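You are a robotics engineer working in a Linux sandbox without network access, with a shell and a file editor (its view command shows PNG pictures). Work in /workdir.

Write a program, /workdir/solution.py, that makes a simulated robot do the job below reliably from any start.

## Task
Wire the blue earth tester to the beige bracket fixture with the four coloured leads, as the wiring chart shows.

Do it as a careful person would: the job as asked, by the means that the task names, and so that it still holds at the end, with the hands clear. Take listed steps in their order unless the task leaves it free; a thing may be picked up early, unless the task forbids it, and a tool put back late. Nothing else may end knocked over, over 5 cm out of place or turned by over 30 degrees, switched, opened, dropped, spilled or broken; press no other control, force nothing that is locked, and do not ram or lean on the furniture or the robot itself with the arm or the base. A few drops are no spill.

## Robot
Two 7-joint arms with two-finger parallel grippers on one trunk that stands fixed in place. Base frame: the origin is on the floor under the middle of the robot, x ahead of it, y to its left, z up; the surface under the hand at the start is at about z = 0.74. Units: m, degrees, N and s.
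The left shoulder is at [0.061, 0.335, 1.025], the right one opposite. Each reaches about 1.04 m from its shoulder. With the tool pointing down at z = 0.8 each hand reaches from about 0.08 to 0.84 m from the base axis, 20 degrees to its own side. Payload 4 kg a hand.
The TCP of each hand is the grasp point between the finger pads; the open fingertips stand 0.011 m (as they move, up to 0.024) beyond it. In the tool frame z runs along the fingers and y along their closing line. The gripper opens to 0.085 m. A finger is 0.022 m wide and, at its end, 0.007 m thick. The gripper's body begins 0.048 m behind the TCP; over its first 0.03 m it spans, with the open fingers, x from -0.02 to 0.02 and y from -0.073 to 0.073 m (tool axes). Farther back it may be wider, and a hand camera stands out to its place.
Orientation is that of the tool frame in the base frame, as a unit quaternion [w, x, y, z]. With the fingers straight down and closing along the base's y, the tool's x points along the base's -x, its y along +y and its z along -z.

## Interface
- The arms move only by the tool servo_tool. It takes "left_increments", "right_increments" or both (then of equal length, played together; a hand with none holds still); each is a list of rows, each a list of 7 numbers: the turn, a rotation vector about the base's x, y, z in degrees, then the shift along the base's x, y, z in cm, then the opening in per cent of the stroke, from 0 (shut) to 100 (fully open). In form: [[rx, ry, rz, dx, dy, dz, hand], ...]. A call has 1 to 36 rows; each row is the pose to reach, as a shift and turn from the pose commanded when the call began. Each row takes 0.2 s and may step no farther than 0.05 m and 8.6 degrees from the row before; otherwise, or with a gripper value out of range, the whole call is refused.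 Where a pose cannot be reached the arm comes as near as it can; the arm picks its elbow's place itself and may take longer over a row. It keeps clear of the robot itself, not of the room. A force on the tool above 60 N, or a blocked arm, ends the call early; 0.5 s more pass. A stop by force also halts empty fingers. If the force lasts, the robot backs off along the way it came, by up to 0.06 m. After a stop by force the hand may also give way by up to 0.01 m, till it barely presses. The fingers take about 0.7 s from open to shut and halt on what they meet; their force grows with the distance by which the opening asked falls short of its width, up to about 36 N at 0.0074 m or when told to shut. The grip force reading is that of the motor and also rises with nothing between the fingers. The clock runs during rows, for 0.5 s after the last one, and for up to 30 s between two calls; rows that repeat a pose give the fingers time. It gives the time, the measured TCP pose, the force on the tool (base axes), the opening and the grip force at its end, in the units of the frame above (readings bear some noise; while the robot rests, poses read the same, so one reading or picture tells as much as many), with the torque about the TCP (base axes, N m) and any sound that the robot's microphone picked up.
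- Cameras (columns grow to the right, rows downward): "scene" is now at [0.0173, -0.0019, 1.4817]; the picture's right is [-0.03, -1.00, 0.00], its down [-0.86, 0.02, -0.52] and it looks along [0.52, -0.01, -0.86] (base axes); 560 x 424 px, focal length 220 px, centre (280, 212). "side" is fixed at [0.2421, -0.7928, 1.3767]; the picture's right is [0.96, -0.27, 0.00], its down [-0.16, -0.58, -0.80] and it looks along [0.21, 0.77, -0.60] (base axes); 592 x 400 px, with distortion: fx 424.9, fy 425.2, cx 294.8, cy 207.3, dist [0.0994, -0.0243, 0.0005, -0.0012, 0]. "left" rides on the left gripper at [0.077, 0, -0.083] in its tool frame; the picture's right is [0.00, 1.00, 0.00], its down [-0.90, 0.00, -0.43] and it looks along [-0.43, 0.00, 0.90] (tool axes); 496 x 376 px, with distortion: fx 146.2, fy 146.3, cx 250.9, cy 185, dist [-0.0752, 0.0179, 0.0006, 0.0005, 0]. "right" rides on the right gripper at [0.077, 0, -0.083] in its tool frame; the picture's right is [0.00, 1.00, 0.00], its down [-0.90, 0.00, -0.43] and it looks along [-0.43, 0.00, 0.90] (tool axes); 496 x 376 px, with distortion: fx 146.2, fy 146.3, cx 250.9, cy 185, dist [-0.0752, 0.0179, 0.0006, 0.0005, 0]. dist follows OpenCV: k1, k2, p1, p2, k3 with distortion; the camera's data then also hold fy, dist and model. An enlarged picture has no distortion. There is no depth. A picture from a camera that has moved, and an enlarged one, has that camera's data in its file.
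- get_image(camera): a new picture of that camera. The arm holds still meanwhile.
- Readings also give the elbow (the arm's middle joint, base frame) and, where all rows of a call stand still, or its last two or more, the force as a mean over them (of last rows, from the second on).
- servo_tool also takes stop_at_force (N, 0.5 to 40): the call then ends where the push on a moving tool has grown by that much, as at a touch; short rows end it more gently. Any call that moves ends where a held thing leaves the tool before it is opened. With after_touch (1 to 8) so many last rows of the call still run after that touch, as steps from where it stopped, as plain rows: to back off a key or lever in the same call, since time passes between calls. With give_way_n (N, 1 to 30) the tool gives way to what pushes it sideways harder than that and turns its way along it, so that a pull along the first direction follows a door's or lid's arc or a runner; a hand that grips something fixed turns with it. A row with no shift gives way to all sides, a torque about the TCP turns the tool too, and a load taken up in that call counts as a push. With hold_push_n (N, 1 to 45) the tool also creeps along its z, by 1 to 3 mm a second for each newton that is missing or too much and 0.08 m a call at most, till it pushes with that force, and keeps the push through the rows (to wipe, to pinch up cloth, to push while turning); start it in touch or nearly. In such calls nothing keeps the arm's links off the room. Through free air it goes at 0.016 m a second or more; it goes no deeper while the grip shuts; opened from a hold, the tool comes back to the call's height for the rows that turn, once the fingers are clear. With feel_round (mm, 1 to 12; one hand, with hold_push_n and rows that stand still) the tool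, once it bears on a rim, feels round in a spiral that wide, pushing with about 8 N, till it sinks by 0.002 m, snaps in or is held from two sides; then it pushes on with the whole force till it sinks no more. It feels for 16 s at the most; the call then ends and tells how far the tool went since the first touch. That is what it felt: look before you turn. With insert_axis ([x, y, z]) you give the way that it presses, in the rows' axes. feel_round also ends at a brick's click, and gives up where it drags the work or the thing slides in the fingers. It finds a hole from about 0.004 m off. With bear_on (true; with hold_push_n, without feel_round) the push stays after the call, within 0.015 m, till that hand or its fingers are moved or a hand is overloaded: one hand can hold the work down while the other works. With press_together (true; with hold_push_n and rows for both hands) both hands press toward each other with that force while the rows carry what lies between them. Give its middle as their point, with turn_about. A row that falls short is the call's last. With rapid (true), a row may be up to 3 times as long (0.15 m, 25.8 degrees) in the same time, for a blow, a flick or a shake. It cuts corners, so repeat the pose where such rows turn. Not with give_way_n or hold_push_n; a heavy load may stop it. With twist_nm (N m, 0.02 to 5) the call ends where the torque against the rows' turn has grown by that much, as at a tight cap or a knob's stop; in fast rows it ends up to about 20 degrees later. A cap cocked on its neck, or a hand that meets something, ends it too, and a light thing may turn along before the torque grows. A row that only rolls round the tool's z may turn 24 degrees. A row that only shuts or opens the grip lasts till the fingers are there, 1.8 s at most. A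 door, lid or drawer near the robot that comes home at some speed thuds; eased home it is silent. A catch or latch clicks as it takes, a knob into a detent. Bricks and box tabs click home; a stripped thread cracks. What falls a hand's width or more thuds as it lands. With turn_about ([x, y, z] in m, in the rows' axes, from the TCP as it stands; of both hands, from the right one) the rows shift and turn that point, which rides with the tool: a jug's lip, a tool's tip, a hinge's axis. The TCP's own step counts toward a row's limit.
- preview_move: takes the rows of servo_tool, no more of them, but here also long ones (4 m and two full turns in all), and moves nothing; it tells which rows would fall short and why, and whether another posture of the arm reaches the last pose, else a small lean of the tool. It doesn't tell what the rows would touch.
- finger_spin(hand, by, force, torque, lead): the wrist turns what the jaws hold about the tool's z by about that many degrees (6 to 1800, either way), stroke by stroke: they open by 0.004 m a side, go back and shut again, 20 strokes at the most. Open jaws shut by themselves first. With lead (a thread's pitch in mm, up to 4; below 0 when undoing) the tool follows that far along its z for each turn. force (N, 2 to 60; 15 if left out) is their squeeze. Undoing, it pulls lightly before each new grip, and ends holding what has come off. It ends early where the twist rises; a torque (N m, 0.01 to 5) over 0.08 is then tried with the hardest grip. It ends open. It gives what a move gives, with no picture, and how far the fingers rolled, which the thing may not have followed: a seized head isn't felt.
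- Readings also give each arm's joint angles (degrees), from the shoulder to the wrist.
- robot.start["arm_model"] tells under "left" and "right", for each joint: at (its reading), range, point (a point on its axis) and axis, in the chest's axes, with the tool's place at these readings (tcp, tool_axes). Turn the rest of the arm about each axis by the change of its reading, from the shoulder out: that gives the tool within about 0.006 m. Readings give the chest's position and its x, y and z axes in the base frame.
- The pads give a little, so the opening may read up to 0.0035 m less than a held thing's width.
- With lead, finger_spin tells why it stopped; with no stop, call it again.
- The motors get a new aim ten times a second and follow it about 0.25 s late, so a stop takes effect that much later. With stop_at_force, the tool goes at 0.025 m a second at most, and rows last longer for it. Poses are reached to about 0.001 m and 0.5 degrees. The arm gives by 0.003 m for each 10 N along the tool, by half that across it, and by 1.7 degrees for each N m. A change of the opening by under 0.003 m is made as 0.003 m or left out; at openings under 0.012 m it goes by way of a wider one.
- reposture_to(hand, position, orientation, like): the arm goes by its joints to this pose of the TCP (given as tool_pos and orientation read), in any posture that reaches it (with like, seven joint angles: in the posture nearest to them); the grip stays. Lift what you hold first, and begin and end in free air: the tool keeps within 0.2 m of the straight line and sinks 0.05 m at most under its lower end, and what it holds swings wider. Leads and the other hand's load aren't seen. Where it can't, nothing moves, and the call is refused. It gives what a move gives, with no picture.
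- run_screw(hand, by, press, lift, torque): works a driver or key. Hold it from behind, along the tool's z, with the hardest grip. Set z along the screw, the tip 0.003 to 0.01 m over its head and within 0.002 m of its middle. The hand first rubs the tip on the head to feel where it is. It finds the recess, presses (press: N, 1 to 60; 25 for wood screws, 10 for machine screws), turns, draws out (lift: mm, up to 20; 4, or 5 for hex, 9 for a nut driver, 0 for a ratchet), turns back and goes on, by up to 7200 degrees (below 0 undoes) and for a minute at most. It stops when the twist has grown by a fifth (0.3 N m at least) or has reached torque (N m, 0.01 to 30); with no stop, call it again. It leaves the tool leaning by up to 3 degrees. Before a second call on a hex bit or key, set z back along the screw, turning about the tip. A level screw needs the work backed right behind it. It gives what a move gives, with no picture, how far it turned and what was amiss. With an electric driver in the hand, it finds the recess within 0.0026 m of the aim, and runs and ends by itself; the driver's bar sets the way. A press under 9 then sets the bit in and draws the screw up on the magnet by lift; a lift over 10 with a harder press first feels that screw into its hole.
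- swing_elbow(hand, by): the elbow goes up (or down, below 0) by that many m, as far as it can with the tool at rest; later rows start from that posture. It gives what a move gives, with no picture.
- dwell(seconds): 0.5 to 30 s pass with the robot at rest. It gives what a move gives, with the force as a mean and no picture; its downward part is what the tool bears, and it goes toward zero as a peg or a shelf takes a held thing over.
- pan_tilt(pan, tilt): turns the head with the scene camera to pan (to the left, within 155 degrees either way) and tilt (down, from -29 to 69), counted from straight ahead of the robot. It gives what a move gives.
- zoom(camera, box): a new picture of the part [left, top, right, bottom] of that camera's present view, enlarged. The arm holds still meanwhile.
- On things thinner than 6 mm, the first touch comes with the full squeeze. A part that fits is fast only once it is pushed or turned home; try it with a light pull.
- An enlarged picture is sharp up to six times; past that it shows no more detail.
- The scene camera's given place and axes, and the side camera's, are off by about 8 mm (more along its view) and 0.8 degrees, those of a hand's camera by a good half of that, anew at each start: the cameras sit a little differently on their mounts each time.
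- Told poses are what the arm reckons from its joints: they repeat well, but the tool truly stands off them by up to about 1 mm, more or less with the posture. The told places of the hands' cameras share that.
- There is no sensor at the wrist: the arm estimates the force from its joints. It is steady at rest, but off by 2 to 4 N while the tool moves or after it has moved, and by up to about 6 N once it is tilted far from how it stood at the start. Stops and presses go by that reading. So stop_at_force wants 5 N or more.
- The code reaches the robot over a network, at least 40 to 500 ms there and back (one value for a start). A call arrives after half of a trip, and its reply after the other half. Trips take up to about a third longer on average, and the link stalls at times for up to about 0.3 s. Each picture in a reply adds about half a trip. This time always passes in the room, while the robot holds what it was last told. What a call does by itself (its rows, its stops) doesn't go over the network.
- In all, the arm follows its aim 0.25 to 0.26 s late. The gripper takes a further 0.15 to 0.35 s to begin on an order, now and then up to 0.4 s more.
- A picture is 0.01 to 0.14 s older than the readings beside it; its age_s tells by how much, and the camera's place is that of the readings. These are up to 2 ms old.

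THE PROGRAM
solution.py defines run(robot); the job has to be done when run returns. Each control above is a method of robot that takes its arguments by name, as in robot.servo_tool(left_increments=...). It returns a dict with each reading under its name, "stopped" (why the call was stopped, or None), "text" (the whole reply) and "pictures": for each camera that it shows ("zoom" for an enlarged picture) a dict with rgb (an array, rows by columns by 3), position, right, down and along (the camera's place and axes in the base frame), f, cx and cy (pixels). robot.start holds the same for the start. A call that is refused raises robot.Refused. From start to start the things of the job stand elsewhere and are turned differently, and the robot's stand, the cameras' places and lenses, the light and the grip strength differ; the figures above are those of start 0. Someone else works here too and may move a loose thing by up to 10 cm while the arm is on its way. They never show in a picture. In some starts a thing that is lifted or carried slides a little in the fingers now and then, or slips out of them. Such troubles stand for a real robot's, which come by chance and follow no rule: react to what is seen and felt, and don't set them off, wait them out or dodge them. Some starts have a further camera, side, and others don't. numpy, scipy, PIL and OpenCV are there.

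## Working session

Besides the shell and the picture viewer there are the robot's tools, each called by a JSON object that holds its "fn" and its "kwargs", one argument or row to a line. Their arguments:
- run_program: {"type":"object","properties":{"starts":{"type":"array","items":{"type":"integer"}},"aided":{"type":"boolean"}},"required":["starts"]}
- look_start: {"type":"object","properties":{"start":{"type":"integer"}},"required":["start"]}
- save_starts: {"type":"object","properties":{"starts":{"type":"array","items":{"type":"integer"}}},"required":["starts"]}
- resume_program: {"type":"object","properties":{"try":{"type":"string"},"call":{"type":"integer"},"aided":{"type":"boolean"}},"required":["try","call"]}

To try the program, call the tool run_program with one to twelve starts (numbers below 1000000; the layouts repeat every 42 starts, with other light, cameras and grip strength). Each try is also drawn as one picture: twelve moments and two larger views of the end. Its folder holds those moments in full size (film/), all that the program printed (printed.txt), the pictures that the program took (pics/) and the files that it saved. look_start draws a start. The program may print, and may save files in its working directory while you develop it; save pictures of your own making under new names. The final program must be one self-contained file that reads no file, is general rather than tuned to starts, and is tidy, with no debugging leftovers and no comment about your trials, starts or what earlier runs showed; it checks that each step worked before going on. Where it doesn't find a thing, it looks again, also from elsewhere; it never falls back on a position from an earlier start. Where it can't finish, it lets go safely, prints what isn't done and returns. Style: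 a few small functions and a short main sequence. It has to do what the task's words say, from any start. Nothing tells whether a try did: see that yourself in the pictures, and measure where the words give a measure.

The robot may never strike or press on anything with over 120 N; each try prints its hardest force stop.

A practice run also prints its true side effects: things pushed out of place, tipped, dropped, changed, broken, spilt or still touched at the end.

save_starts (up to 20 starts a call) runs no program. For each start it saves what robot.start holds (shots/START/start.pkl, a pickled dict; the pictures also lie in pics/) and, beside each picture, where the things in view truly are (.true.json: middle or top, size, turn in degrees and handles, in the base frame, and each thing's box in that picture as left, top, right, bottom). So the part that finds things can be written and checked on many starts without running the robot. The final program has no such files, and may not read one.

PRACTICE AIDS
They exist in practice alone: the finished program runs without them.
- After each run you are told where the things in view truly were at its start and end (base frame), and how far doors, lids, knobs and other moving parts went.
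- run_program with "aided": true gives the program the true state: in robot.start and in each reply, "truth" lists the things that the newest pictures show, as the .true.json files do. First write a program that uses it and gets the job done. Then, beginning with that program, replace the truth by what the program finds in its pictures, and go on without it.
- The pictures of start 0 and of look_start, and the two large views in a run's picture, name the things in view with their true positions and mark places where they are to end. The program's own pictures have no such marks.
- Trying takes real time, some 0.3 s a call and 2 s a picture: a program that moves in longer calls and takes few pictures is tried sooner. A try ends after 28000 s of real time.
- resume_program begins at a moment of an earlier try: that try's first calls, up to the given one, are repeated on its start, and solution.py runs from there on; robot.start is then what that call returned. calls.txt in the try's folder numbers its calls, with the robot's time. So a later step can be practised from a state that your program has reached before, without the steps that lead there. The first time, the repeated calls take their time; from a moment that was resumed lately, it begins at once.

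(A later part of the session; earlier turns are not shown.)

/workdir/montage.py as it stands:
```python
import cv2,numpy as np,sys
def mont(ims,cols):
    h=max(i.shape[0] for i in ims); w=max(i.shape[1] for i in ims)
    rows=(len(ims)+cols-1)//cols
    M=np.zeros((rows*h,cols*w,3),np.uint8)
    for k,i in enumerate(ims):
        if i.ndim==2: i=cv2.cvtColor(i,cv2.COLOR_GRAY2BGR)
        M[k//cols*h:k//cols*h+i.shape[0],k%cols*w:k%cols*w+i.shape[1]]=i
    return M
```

View /workdir/view/a.png

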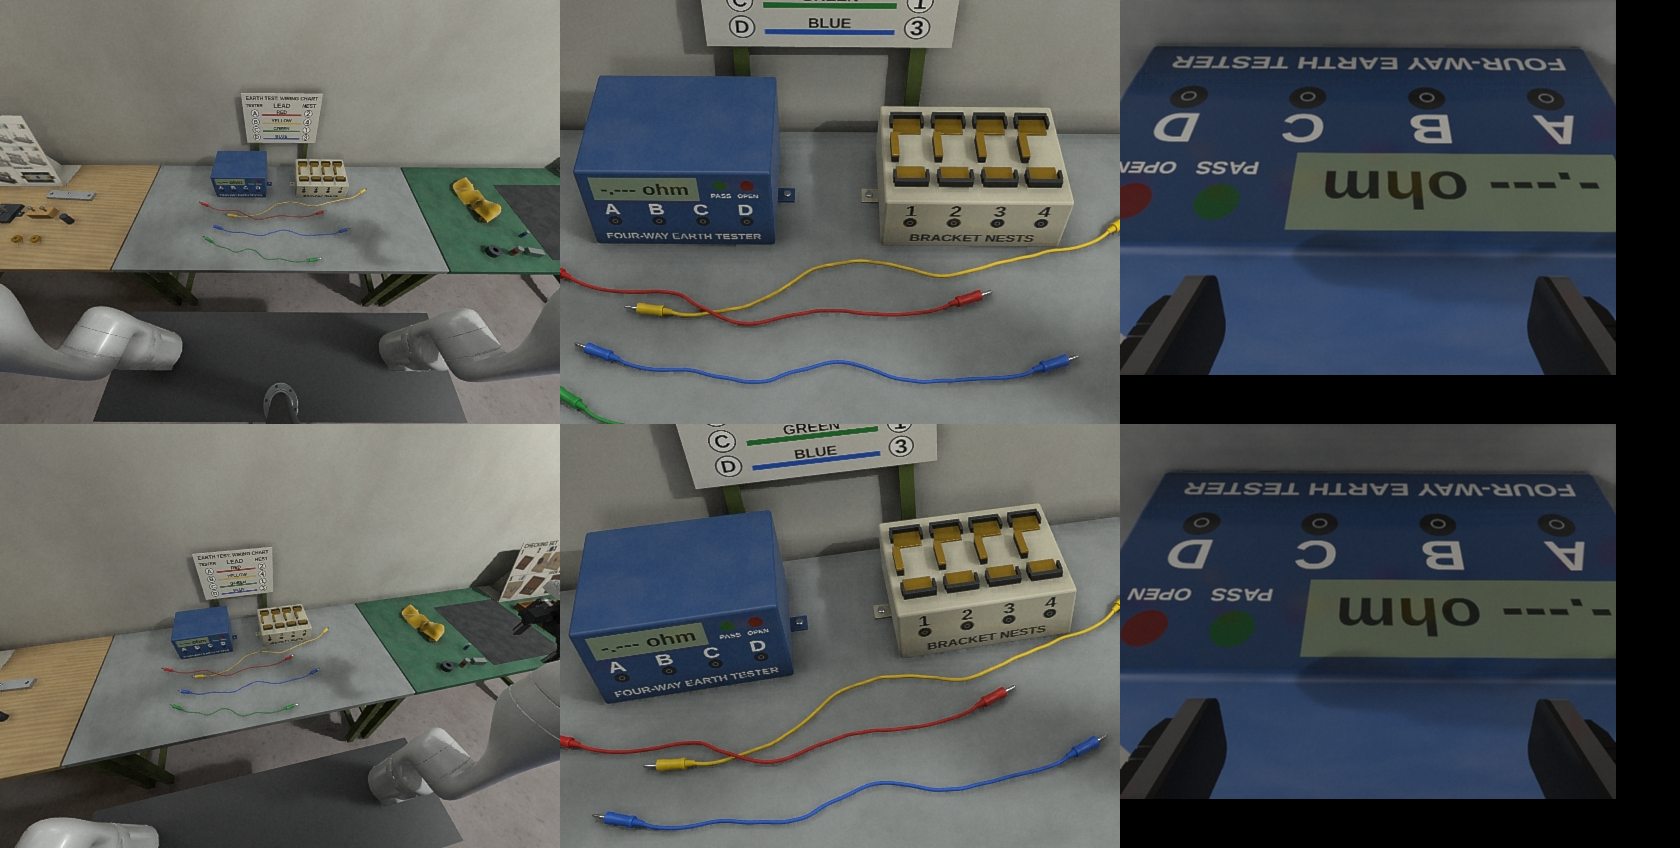

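```bash
cd /workdir; cat p1.py p3.py
```

```text
"""Wires the earth tester to the bracket fixture with the four leads, as the wiring chart shows."""
from collections import Counter
from dataclasses import dataclass
from itertools import product

import cv2
import numpy as np
from scipy.optimize import least_squares, linear_sum_assignment
from scipy.spatial.transform import Rotation

X, Y, Z = np.eye(3)
def log(*a): print(*a, file=open('log.txt', 'a'))  # DEBUG

# The bench and the two boxes (m).
TABLE_Z = 0.74
BENCH_FRONT, BENCH_HALF_WIDTH = 0.335, 0.58     # from the boxes' faces, and from their middle
BOX_HALF_WIDTH, BOX_DEPTH = 0.11, 0.17
BOX_HEIGHT = {"tester": 0.122, "fixture": 0.095}
SOCKET_Z, SOCKET_PITCH = TABLE_Z + 0.045, 0.052
SOCKET_LABELS = {"tester": "ABCD", "fixture": "1234"}
HUES = {"red": 0, "yellow": 46, "green": 130, "blue": 217}


class Trouble(Exception):
    """A step did not work out; the caller looks again and tries anew."""


# ---------------------------------------------------------------- geometry

def unit(vector):
    return vector / np.linalg.norm(vector, axis=-1, keepdims=True)


def heading(yaw):
    return np.array([np.cos(np.radians(yaw)), np.sin(np.radians(yaw)), 0.0])


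def yaw_of(vector):
    return float(np.degrees(np.arctan2(vector[1], vector[0])))


def attitude(yaw, tilt=0.0, roll=0.0):
    """Tool axes: fingers down, camera behind as seen along yaw, leaning back by tilt, rolled about yaw."""
    return Rotation.from_euler("yxz", [-tilt, roll, yaw], degrees=True).as_matrix() @ np.diag([-1.0, 1.0, -1.0])


def grid(middle, across, down, half_width, half_height, step):
    """Points of a rectangle in space, laid out like the pixels of a picture."""
    columns, rows = (np.arange(-round(half / step), round(half / step) + 1) * step for half in (half_width, half_height))
    return middle + columns[None, :, None] * across + rows[:, None, None] * down


def block_distance(points, low, high):
    """From each point to a block that lies square to the axes."""
    return np.linalg.norm(points - np.clip(points, low, high), axis=-1)


class View:
    """A picture and its camera, whose told pose is put right by fix (a shift and a turn in its own axes)."""

    def __init__(self, picture, fix=np.zeros(6)):
        self.picture = picture
        told = np.stack([picture[name] for name in ("right", "down", "along")], axis=1)
        self.origin = picture["position"] + told @ fix[:3]
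        self.axes = (Rotation.from_matrix(told) * Rotation.from_rotvec(fix[3:])).as_matrix()
        self.centre = np.array([picture["cx"], picture["cy"]]) - 0.5

    def pixels(self, points):
        local = (points - self.origin) @ self.axes
        flat = local[..., :2] / np.maximum(local[..., 2:], 1e-3)
        if "dist" in self.picture:
            radius = (flat ** 2).sum(axis=-1, keepdims=True)
            flat = flat * (1 + self.picture["dist"][0] * radius + self.picture["dist"][1] * radius ** 2)
        return self.centre + self.picture["f"] * flat

    def rays(self, pixels):
        flat = (pixels - self.centre) / self.picture["f"]
        return unit(flat @ self.axes[:, :2].T + self.axes[:, 2])

    def on_plane(self, pixels, point, normal):
        rays = self.rays(pixels)
        return self.origin + rays * np.expand_dims((point - self.origin) @ normal / (rays @ normal), -1)

    def sample(self, points):
        """The colours seen at a grid of points; black outside the picture."""
        return lookup(self.picture["rgb"].astype(np.float32), self.pixels(points))


def lookup(image, pixels):
    return cv2.remap(image, np.ascontiguousarray(pixels, np.float32), None, cv2.INTER_LINEAR)


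def peak(scores):
    """The highest score and its place (column, row), to a fraction of a pixel."""
    _, best, _, (column, row) = cv2.minMaxLoc(scores)
    place = np.array([column, row], float)
    if 0 < column < scores.shape[1] - 1 and 0 < row < scores.shape[0] - 1:
        for axis, (a, b, c) in enumerate((scores[row, column - 1:column + 2], scores[row - 1:row + 2, column])):
            place[axis] += 0.5 * (a - c) / min(a - 2 * b + c, -1e-9)
    return best, place


# ---------------------------------------------------------------- colours

def balanced(rgb, grey):
    """Takes the colour cast out of a picture, given how the grey bench looks in it."""
    return (rgb * (140.0 / grey)).astype(np.float32)


def colour_mask(rgb, colour, least=0.36):
    hue, saturation, value = cv2.split(cv2.cvtColor(rgb, cv2.COLOR_RGB2HSV))
    off = np.abs((hue - HUES[colour] + 180) % 360 - 180)
    return (off < (18 if colour in ("red", "yellow") else 35)) & (saturation > least) & (value * saturation > 80 * least)


def largest_blob(mask):
    count, labels, stats, _ = cv2.connectedComponentsWithStats(mask.astype(np.uint8))
    if count < 2:
        raise Trouble("a thing that was looked for isn't in the picture")
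    return np.argwhere(labels == 1 + np.argmax(stats[1:, cv2.CC_STAT_AREA]))[:, ::-1].astype(float)


# ---------------------------------------------------------------- boxes and sockets

@dataclass
class Box:
    name: str
    middle: np.ndarray      # on the front face, midway between the sockets
    yaw: float = 0.0        # of the way into the sockets

    @property
    def inward(self):
        return heading(self.yaw)

    @property
    def rightward(self):
        return heading(self.yaw - 90)

    @property
    def sockets(self):
        return self.middle + np.outer(np.arange(4) - 1.5, SOCKET_PITCH * self.rightward)

    def socket(self, label):
        return self.sockets[SOCKET_LABELS[self.name].index(label)]

    @property
    def corners(self):
        """Of a block that holds the box and the lugs at its sides."""
        foot = np.append(self.middle[:2], TABLE_Z)
        return np.array([foot + a * self.inward + side * b * self.rightward + c * Z
                         for a, b in ((-0.003, BOX_HALF_WIDTH + 0.003), (0.06, BOX_HALF_WIDTH + 0.03), (BOX_DEPTH, BOX_HALF_WIDTH + 0.03))
                         for side in (-1, 1) for c in (0, BOX_HEIGHT[self.name])])

    def distance(self, points):
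        """From each point to the box."""
        local = (points - np.append(self.middle[:2], TABLE_Z)) @ np.stack([self.inward, self.rightward, Z], axis=1)
        return block_distance(local, [0, -BOX_HALF_WIDTH, 0], [BOX_DEPTH, BOX_HALF_WIDTH, BOX_HEIGHT[self.name]])


def socket_scores(view, box, middle, half_width, half_height, step, radius=0.0105):
    """How much each place of a part of the face looks like a socket: a bright ring on a dark disc."""
    blur = max(0.0003, 0.9 * np.linalg.norm(middle - view.origin) / view.picture["f"])
    distance = np.linalg.norm(grid(0, X, Y, radius, radius, step / 3), axis=-1)
    pattern = ((distance > 0.008) | (np.abs(distance - 0.003) < 0.0003)).astype(np.float32)
    size = 2 * round(radius / step) + 1
    pattern = cv2.resize(cv2.GaussianBlur(pattern, (0, 0), 3 * blur / step), (size, size), interpolation=cv2.INTER_AREA)
    points = grid(middle, box.rightward, -Z, half_width + radius, half_height + radius, step)
    scores = cv2.matchTemplate(view.sample(points)[..., 2].copy(), pattern, cv2.TM_CCOEFF_NORMED)
    return scores, points[size // 2, size // 2]


def find_socket(view, box, guess, reach, radius=0.0105):
    """The pixel of the socket near guess, or None."""
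    step = 0.0002
    scores, corner = socket_scores(view, box, guess, reach, reach, step, radius)
    best, (column, row) = peak(scores)
    return view.pixels(corner + step * (column * box.rightward - row * Z)) if best > 0.65 else None


def find_socket_row(view, box, reach):
    """Moves a box to where the view shows four sockets in a row, at most reach to either side."""
    step, found = 0.001, []
    pitch = round(SOCKET_PITCH / step)
    for middle in box.middle + np.outer(np.arange(-0.05, 0.051, 0.01), box.inward):
        scores, corner = socket_scores(view, box, middle, reach + 1.5 * SOCKET_PITCH, 0.015, step)
        scores = cv2.dilate(scores, np.ones((5, 9)))
        each = [scores[:, k * pitch:scores.shape[1] - (3 - k) * pitch] for k in range(4)]
        best, (column, row) = peak(cv2.blur(np.mean(each, axis=0) + np.min(each, axis=0), (5, 5)) / 2)
        found.append((best, corner + step * ((column + 1.5 * pitch) * box.rightward - row * Z)))
    best, middle = max(found, key=lambda place: place[0])
    log("   row", box.name, round(best, 2), (middle - box.middle).round(3))  # DEBUG
    if best < 0.6:
        raise Trouble(f"the {box.name}'s sockets weren't seen")
    return Box(box.name, view.on_plane(view.pixels(middle), SOCKET_Z * Z, Z), box.yaw)


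def tester_guess(view, grey):
    """The tester, roughly, from the far edge of its blue top."""
    blue = colour_mask(balanced(view.picture["rgb"], grey), "blue").astype(np.uint8)
    patch = largest_blob(cv2.morphologyEx(blue, cv2.MORPH_OPEN, np.ones((7, 7))))
    top = view.on_plane(patch, (TABLE_Z + BOX_HEIGHT["tester"]) * Z, Z)
    back = np.percentile(top[:, 0], 99)
    sides = top[top[:, 0] > back - 0.1, 1]
    return Box("tester", np.array([back - BOX_DEPTH, (sides.min() + sides.max()) / 2, SOCKET_Z]))


# ---------------------------------------------------------------- the robot

HAND_CAMERA = np.array([0.077, 0.0, -0.083])                                        # in tool axes
HAND_CAMERA_AXES = np.array([[0, 1, 0], [-0.902, 0, -0.431], [-0.431, 0, 0.902]]).T
HAND_BLOCKS = [((-0.011, -0.02, -0.02), (0.011, 0.02, 0.024)), ((-0.02, -0.045, -0.045), (0.02, 0.045, -0.02)),
               ((-0.02, -0.066, -0.095), (0.02, 0.066, -0.045)), ((-0.056, -0.045, -0.17), (0.105, 0.045, -0.085))]
HAND_SHAPE = np.array([point for block in HAND_BLOCKS for point in product(*np.linspace(*block, 6).T)])
WRIST, FINGERTIP, STROKE = 0.31, 0.024, 0.085       # behind the TCP, beyond the TCP, widest opening
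TRAVEL_Z = 0.96                                     # the TCP's height from which the hand clears the boxes


class Camera:
    def __init__(self, robot, name):
        self.robot, self.name = robot, name
        self.lens = robot.start["pictures"][name]
        self.fix = np.zeros(6)

    def whole(self):
        self.lens = self.robot.get_image(camera=self.name)["pictures"][self.name]
        return View(self.lens, self.fix)

    def zoom(self, points):
        """An enlarged view that takes in all these points."""
        size = np.array(self.lens["rgb"].shape[1::-1], float)
        pixels = View(self.lens, self.fix).pixels(np.reshape(points, (-1, 3)))
        half = size * np.clip((np.ptp(pixels, axis=0) / size).max(), 1 / 6, 0.99) / 2
        middle = np.clip((pixels.min(axis=0) + pixels.max(axis=0)) / 2, half, size - half)
        box = np.r_[middle - half, middle + half].round(1).tolist()
        return View(self.robot.zoom(camera=self.name, box=box)["pictures"]["zoom"], self.fix)


class Hand:
    def __init__(self, robot, name):
        self.robot, self.name = robot, name
        self.side = 1 if name == "left" else -1
        self.shoulder = np.array([0.06, 0.333 * self.side, 1.025])
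        self.camera = Camera(robot, name)
        self.reading = robot.start
        self.opening = STROKE
        self.parked = False

    @property
    def position(self):
        return np.array(self.reading[self.name + "_tool_pos"])

    @property
    def axes(self):
        return Rotation.from_quat(np.roll(self.reading[self.name + "_orientation"], -1)).as_matrix()

    @property
    def width(self):
        return self.reading[self.name + "_width"]

    @property
    def force(self):
        return np.array(self.reading[self.name + "_ft_force"])

    def look(self, points):
        right, down, along = (self.axes @ HAND_CAMERA_AXES).T
        self.camera.lens = dict(self.camera.lens, position=self.position + self.axes @ HAND_CAMERA,
                                right=right, down=down, along=along)
        return self.camera.zoom(points)

    def rows(self, shift, turn, count):
        percent = 100 * self.opening / STROKE
        return [[*(turn * k / count).tolist(), *(100 * shift * k / count).tolist(), percent] for k in range(1, count + 1)]

    def step(self, shift, turn=np.zeros(3), pace=0.03, settle=0, **options):
        """Shifts and turns the tool; tells whether something stopped it."""
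        count = int(np.clip(np.ceil(max(np.linalg.norm(shift) / pace, np.linalg.norm(turn) / 7)), 1, 36 - settle))
        rows = self.rows(shift, turn, count)
        goal = self.position + shift  # DEBUG
        self.parked = False
        self.reading = self.robot.servo_tool(**{self.name + "_increments": rows + rows[-1:] * settle}, **options)
        if self.reading["stopped"] and "as was asked" not in self.reading["stopped"]: log("      stop:", self.reading["stopped"][:200])  # DEBUG
        if not self.reading["stopped"] and "stop_at_force" not in options and np.linalg.norm(shift) > 0.02 and np.linalg.norm(self.position - goal) > 0.003: log("      SHORT", goal.round(3), self.position, self.reading[self.name + "_joint angles"])  # DEBUG
        return self.reading["stopped"] is not None

    def turn_to(self, axes):
        return Rotation.from_matrix(axes @ self.axes.T).as_rotvec(degrees=True)

    def go(self, position, axes=None, **options):
        turn = np.zeros(3) if axes is None else self.turn_to(axes)
        return self.step(position - self.position, turn, **options)

    def grip(self, opening):
        self.opening = opening
        self.step(np.zeros(3))

    def stretch(self, position, axes):
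        return np.linalg.norm(position - WRIST * axes[:, 2] - self.shoulder)

    def outward(self, axes):
        """How far the hand is turned from straight ahead toward its own side."""
        return (self.side * yaw_of(-axes[:, 0]) + 90) % 360 - 90

    def wrist_angle(self, position, axes):
        """The last joint's angle at this pose if the elbow stands upright."""
        return 180 + self.side * yaw_of(position - self.shoulder) - self.outward(axes)

    def reaches(self, position, axes, margin):
        return 0.26 + margin < self.stretch(position, axes) < 0.715 - margin and -150 < self.wrist_angle(position, axes) < 185

    def travel(self, position, axes):
        """Goes by way of free air to a pose, in a posture from which the hand can turn to face the boxes."""
        if self.position[2] < TRAVEL_Z - 0.01:
            self.go(np.append(self.position[:2], TRAVEL_Z))
        above = np.append(position[:2], max(position[2], TRAVEL_Z))
        like = [-self.side * yaw_of(above - self.shoulder), 25, 0, 95, 0, 60, min(self.wrist_angle(above, axes), 170)]
        self.reading = self.robot.reposture_to(hand=self.name, position=above.tolist(), like=like,
                                               orientation=np.roll(Rotation.from_matrix(axes).as_quat(), 1).tolist())
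        self.parked = False
        if position[2] < TRAVEL_Z:
            self.go(position, axes)

    def park(self):
        """Takes the hand out of the scene camera's way."""
        if not self.parked:
            self.travel(np.array([0.23, 0.70 * self.side, 1.08]), attitude(100 * self.side))
            self.parked = True


# ---------------------------------------------------------------- getting to know the bench

def fit_camera(sightings, box=None, spread=(0.004, 0.007)):
    """The camera's fix (and the box's pose, if one is given) that best explains sightings of sockets."""
    def placed(values):
        return Box(box.name, box.middle + values[6:9], box.yaw + np.degrees(values[9]))

    def misfit(values):
        errors = [values[:3] / spread[0], values[3:6] / spread[1]]
        if box:
            errors.append([(placed(values).middle[2] - SOCKET_Z) / 0.0005])
        for view, target, pixel in sightings:
            point = placed(values).sockets[target] if box else target
            errors.append((View(view.picture, values[:6]).pixels(point) - pixel) / view.picture["f"] / 0.0015)
        return np.concatenate(errors)

    fit = least_squares(misfit, np.zeros(10 if box else 6), x_scale=0.001, loss="soft_l1", f_scale=2)
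    return fit.x[:6], box and placed(fit.x)


def measure_box(hand, box):
    """Looks at a box's sockets from several sides, which fixes both them and the hand camera's mount."""
    sightings = []
    for yaw, tilt, back, up in ((0, 25, 0.07, 0.11), (30, 10, 0.10, 0.10), (0, 0, 0.09, 0.10), (-20, 10, 0.10, 0.10), (0, 20, 0.09, 0.06)):
        yaw = box.yaw + hand.side * yaw
        pose = box.middle - back * heading(yaw) + up * Z, attitude(yaw, tilt)
        hand.travel(*pose) if hand.parked else hand.go(*pose)
        view = hand.look(box.middle + np.outer([-0.135, 0.135], box.rightward))
        if not sightings:
            box = find_socket_row(view, box, 0.04)
        found = [(view, k, find_socket(view, box, socket, 0.016)) for k, socket in enumerate(box.sockets)]
        sightings += [sighting for sighting in found if sighting[2] is not None]
    log('   sightings', len(sightings))  # DEBUG
    if len(sightings) < 10:
        raise Trouble(f"too few of the {box.name}'s sockets were seen")
    hand.camera.fix, box = fit_camera(sightings, box)
    return box


def find_boxes(scene, hands):
    scene.fix = np.zeros(6)
    whole = scene.whole()
    grey = np.median(whole.sample(grid(np.array([0.47, 0, TABLE_Z]), Y, X, 0.3, 0.05, 0.01)), axis=(0, 1))
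    tester = tester_guess(whole, grey)
    view = scene.zoom(tester.middle + np.outer([0.15, -0.55], Y))
    tester = find_socket_row(view, tester, 0.04)
    fixture = find_socket_row(view, Box("fixture", tester.middle - 0.37 * Y), 0.1)
    boxes, sightings = {}, []
    for rough in (tester, fixture):
        box = boxes[rough.name] = measure_box(hands[rough.name], rough)
        hands[rough.name].park()
        found = [(view, socket, find_socket(view, rough, guess, 0.008)) for socket, guess in zip(box.sockets, rough.sockets)]
        sightings += [sighting for sighting in found if sighting[2] is not None]
    scene.fix = fit_camera(sightings, spread=(0.007, 0.012))[0]
    return boxes
```

```bash
cd /workdir; cat p2.py; cat dev.py; cat runs/019_start24/calls.txt | cut -c1-300 | head -14; cat runs/019_start24/pics/011_zoom.json; ls shots | head -50
```

```text
# ---------------------------------------------------------------- the chart

def glyph(ink):
    """A character's shape, whatever its size."""
    left, top, width, height = cv2.boundingRect(ink)
    shape = cv2.resize(ink[top:top + height, left:left + width].astype(np.float32), (20, 20), interpolation=cv2.INTER_AREA)
    shape = cv2.GaussianBlur(shape, (0, 0), 1.2).ravel()
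    return unit(shape - shape.mean())


def ringed_glyph(chart, place, radius):
    """The character inside the ring of this radius near this place."""
    patch = lookup(chart, grid(place, X[:2], Y[:2], 1.7 * radius, 1.7 * radius, radius / 30))
    distance = np.linalg.norm(grid(0, X, Y, 34, 34, 1), axis=-1)
    ring = (np.abs(distance - 30) > 2.5).astype(np.float32)
    scores = cv2.matchTemplate(patch, ring, cv2.TM_CCOEFF_NORMED, mask=(np.abs(distance - 29) < 6).astype(np.uint8))
    left, top = cv2.minMaxLoc(scores)[3]
    inside = patch[top:top + 69, left:left + 69]
    return glyph(((inside < np.mean(np.percentile(inside[distance < 25], [5, 95]))) & (distance < 25)).astype(np.uint8))


def name_glyphs(shapes, characters):
    """Deals the characters out to the shapes that they look most like."""
    printed = [[glyph(cv2.putText(np.zeros((100, 100), np.uint8), character, (15, 80), font, 2.6, 1, 9)) for character in characters]
               for font in (cv2.FONT_HERSHEY_DUPLEX, cv2.FONT_HERSHEY_COMPLEX)]
    scores = (np.array(printed) @ np.array(shapes).T).max(axis=0).T
    order = linear_sum_assignment(-scores)[1]
    if scores[range(len(order)), order].min() < 0.55:
        raise Trouble("the chart can't be read")
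    return [characters[k] for k in order]


def read_chart(view, points):
    """Which socket of each box each lead goes to. A row is a ringed letter, a coloured bar and a ringed digit."""
    chart = view.sample(points)
    chart = balanced(chart, np.median(chart, axis=(0, 1)))
    shapes = {"tester": [], "fixture": []}
    for colour in HUES:
        bar = largest_blob(colour_mask(chart, colour))
        middle, length = bar.mean(axis=0), np.ptp(bar[:, 0])
        for name, side in (("tester", -1), ("fixture", 1)):
            shapes[name].append(ringed_glyph(chart.mean(axis=2), middle + length * np.array([0.675 * side, -0.025]), 0.097 * length))
    return {(colour, name): label for name in shapes
            for colour, label in zip(HUES, name_glyphs(shapes[name], SOCKET_LABELS[name]))}


# ---------------------------------------------------------------- plugs and leads

PIN, BARREL, PLUG_LENGTH = 0.016, 0.03, 0.04        # lengths, each from the barrel's front
FLANGE = 0.0065                                     # radius of the barrel's two ends
PLUG_Z = TABLE_Z + FLANGE                           # of a lying plug's axis
FLANKS = [(0.001, FLANGE), (0.003, FLANGE), (0.005, FLANGE), (0.011, 0.0058), (0.016, 0.0058), (0.021, 0.0058),
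          (0.027, FLANGE), (0.028, FLANGE), (0.029, FLANGE), (0.034, 0.0035), (0.0365, 0.0032), (0.039, 0.0029)]


@dataclass
class Plug:
    colour: str
    front: np.ndarray       # where the pin leaves the barrel
    axis: np.ndarray        # the way that the pin points

    def at(self, behind):
        return self.front - np.multiply.outer(behind, self.axis)

    def moved(self, turn, shift):
        return Plug(self.colour, turn @ self.front + shift, turn @ self.axis)

    @property
    def bounds(self):
        """Corners of a block that holds the barrel and the boot."""
        return grid(self.at(np.array([0, PLUG_LENGTH]))[:, None, None], np.cross(Z, self.axis), Z, 0.008, 0.008, 0.008).reshape(-1, 3)

    def outline(self, eye, held):
        """Points of the outline as seen from eye, but for what fingers hide, and the way outward at each."""
        ray = unit(self.at(BARREL / 2) - eye)
        across = unit(np.cross(ray, self.axis))
        foremost = np.cross(across, self.axis) * np.sign(ray @ self.axis)
        marks = [(behind, radius, side * across) for behind, radius in FLANKS[6 * held:] for side in (-1, 1)]
        marks += [(0, FLANGE, np.cos(angle) * foremost + np.sin(angle) * across) for angle in np.linspace(-0.85, 0.85, 11)]
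        marks += [(BARREL, FLANGE - 0.0003, side * np.sin(angle) * across - np.cos(angle) * foremost)
                  for angle in (0.85, 1.0, 1.15) for side in (-1, 1)]
        points = np.array([self.at(behind) + radius * spoke for behind, radius, spoke in marks])
        outward = np.array([np.cross(np.cross(self.axis, spoke), ray) for _, _, spoke in marks])
        return points, unit(outward * np.sign(((points - self.at(BARREL / 2)) * outward).sum(axis=1, keepdims=True)))


def strength(rgb, colour):
    """How strongly each pixel has this colour."""
    red, green, blue = cv2.split(rgb.astype(np.float32))
    return {"red": red - (green + blue) / 2, "yellow": (red + green) / 2 - blue,
            "green": green - (red + blue) / 2, "blue": blue - (red + green) / 2}[colour]


def fit_plug(view, guess, spread, held=False):
    """Fits a plug's outline to the colour edges in a view; gives the plug and the share of its outline that fits.

    spread tells how far the guess may be off: along, across and over its axis (m), in pitch and in yaw (degrees).
    """
    image = cv2.GaussianBlur(strength(view.picture["rgb"], guess.colour), (0, 0), 1.2)
    points, outward = guess.outline(view.origin, held)
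    pivot, across = guess.at(BARREL / 2), unit(np.cross(Z, guess.axis))
    frame = np.stack([guess.axis, across, np.cross(guess.axis, across)], axis=1)
    scale = view.picture["f"] / np.linalg.norm(pivot - view.origin)

    def motion(values):
        turn = Rotation.from_rotvec(frame[:, 1:] @ (values * spread)[3:], degrees=True).as_matrix()
        return turn, pivot - turn @ pivot + frame @ (values * spread)[:3]

    def placed(values):
        turn, shift = motion(values)
        return points @ turn.T + shift

    def gaps(values):
        return ((view.pixels(placed(values)) - edges) * normals).sum(axis=1) / scale

    values = np.zeros(5)
    for reach in (0.005, 0.004, 0.002, 0.001):
        steps = np.arange(-reach, reach, 0.00005)
        lines = view.pixels(placed(values)[:, None] + steps[:, None] * outward[:, None])
        falls = -np.gradient(lookup(image, lines), axis=1)
        best = range(len(lines)), (falls * (1 - 0.5 * (steps / reach) ** 2)).argmax(axis=1)
        edges, normals, weights = lines[best], unit(lines[:, -1] - lines[:, 0]), np.clip(falls[best] / 2, 0, 1)
        values = least_squares(lambda values: np.r_[weights * gaps(values) / (0.15 * reach), values], values, loss="cauchy").x
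    return guess.moved(*motion(values)), float(np.mean(weights * (np.abs(gaps(values)) < 0.0004)))


class TopView:
    """Where each colour lies on the bench, as seen from straight above."""
    STEP = 0.0015

    def __init__(self, views, middle, half_depth, half_width, solids):
        self.points = grid(np.append(middle[:2], TABLE_Z + 0.005), X, Y, half_depth, half_width, self.STEP)
        self.masks = {colour: np.zeros(self.points.shape[:2], np.float32) for colour in HUES}
        for view in views:
            rgb = view.sample(self.points)
            open_bench = (rgb.min(axis=2) > 0).astype(np.uint8)
            for corners in solids:
                shadow = view.origin + (corners - view.origin) * (view.origin[2] - self.points[0, 0, 2]) / np.maximum(view.origin[2] - corners[:, 2:], 0.01)
                cv2.fillConvexPoly(open_bench, cv2.convexHull(self.cells(shadow).round().astype(np.int32)), 0)
            rgb = balanced(rgb, np.median(rgb[open_bench > 0], axis=0))
            for colour, mask in self.masks.items():
                tint = strength(rgb, colour) * colour_mask(rgb, colour, 0.2) * open_bench
                mask[tint > np.maximum(0.45 * cv2.dilate(tint, np.ones((7, 7))), 0.2 * np.sort(tint, axis=None)[-60] + 1)] = 1
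        self.rooms = {}
        for plugs_only, size in ((False, 1), (True, 5)):
            masks = {colour: cv2.morphologyEx(mask, cv2.MORPH_OPEN, np.ones((size, size))) for colour, mask in self.masks.items()}
            for colour, mask in masks.items():
                free = (sum(masks.values()) == mask).astype(np.uint8)
                self.rooms[colour, plugs_only] = self.STEP * cv2.distanceTransform(free, cv2.DIST_L2, 5)

    def cells(self, points):
        return (points - self.points[0, 0])[..., :2] / self.STEP

    def room(self, colour, points, plugs_only=False):
        """The least distance from these points to a lead, or to a plug, of another colour."""
        cells = self.cells(points).clip(0, np.array(self.points.shape[1::-1]) - 1)
        return float(lookup(self.rooms[colour, plugs_only], cells.reshape(1, -1, 2)).min())

    def plugs(self, colour):
        """The plugs of this colour: a barrel with a boot behind it and nothing of its colour before or beside it."""
        offsets = grid(0, X, Y, 0.033, 0.033, self.STEP)
        yaws, scores = np.arange(0, 360, 10), []
        for yaw in yaws:
            behind, aside = BARREL / 2 - offsets @ heading(yaw), np.abs(offsets @ heading(yaw + 90))
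            barrel = (behind > 0) & (behind < BARREL) & (aside < 0.0065)
            boot = (behind > BARREL) & (behind < PLUG_LENGTH + 0.004) & (aside < 0.003)
            around = (behind > -0.012) & (behind < BARREL) & (aside < 0.014) & ((behind < -0.002) | (aside > 0.009))
            pattern = 0.8 * barrel / barrel.sum() + 0.2 * boot / boot.sum() - 0.7 * around / around.sum()
            scores.append(cv2.filter2D(self.masks[colour], -1, pattern, borderType=cv2.BORDER_CONSTANT))
        best, found = np.max(scores, axis=0), []
        while best.max() > 0.66 and len(found) < 2:
            row, column = np.unravel_index(best.argmax(), best.shape)
            axis = heading(yaws[np.argmax([score[row, column] for score in scores])])
            found.append(Plug(colour, np.append(self.points[row, column, :2], PLUG_Z) + BARREL / 2 * axis, axis))
            best[np.linalg.norm(self.points - found[-1].at(0.025), axis=-1) < 0.032] = 0
        return found

    def trace(self, plug):
        """Follows a plug's cable for as long as it is seen; gives points 1 cm apart."""
        mask, path, yaw = cv2.GaussianBlur(self.masks[plug.colour], (0, 0), 1.3), [plug.at(PLUG_LENGTH)], yaw_of(-plug.axis)
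        turns, ahead = np.arange(-48, 49, 4), np.arange(0.004, 0.033, 0.002)
        while len(path) < 70:
            ways = np.array([heading(yaw + turn) for turn in turns])
            seen = lookup(mask, self.cells(path[-1] + ways[:, None] * ahead[:, None]))
            support = np.average(seen, axis=1, weights=np.exp(-ahead / 0.012)) * np.cos(np.radians(turns))
            if support.max() < 0.04:
                break
            yaw += turns[support.argmax()]
            path.append(path[-1] + 0.01 * heading(yaw))
import numpy as np, cv2, json, glob, pickle
from montage import mont
np.set_printoptions(precision=4,suppress=True,linewidth=200)
def load(path):
    path=path.replace('.png','').replace('.json','')
    p=json.load(open(path+'.json'))
    for k in ('position','right','down','along','dist'):
        if k in p: p[k]=np.array(p[k],float)
    p['rgb']=cv2.imread(path+'.png')[:,:,::-1].copy()
    return p
def ray(p,u,v):
    return p['along']+p['right']*(u-p['cx'])/p['f']+p['down']*(v-p['cy'])/p['f']
def onz(p,u,v,z):
    d=ray(p,u,v); return p['position']+d*(z-p['position'][2])/d[2]
def onx(p,u,v,x):
    d=ray(p,u,v); return p['position']+d*(x-p['position'][0])/d[0]
from lib0 import project, attitude
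def rectify(p,o,eu,ev,nu,nv,res):
    U,V=np.meshgrid(np.arange(nu)*res,np.arange(nv)*res)
    X=np.asarray(o)+U[...,None]*np.asarray(eu)+V[...,None]*np.asarray(ev)
    m=project(p,X).astype(np.float32)
    return cv2.remap(p['rgb'],m[...,0],m[...,1],cv2.INTER_CUBIC)
1 10.1 s reposture_to
2 14.8 s reposture_to
3 16.0 s pan_tilt
4 16.2 s get_image
5 16.6 s zoom
6 21.6 s reposture_to
7 23.1 s servo_tool
8 23.4 s zoom
9 24.9 s servo_tool
10 29.7 s reposture_to
11 31.1 s pan_tilt
12 31.4 s get_image
13 31.8 s zoom
14 36.8 s reposture_to
{"position": [0.5194, 0.1785, 0.9379], "right": [0.0001, 1.0, 0.0012], "down": [0.6407, -0.0009, 0.7678], "along": [0.7678, 0.0008, -0.6407], "f": 420.6, "cx": 250.9, "cy": 202.2, "age_s": 0.093}0
1
10
11
12
13
14
15
16
17
18
19
2
20
21
22
23
24
25
26
27
28
29
3
30
31
32
33
34
35
36
37
38
39
4
40
41
5
6
7
8
9
```

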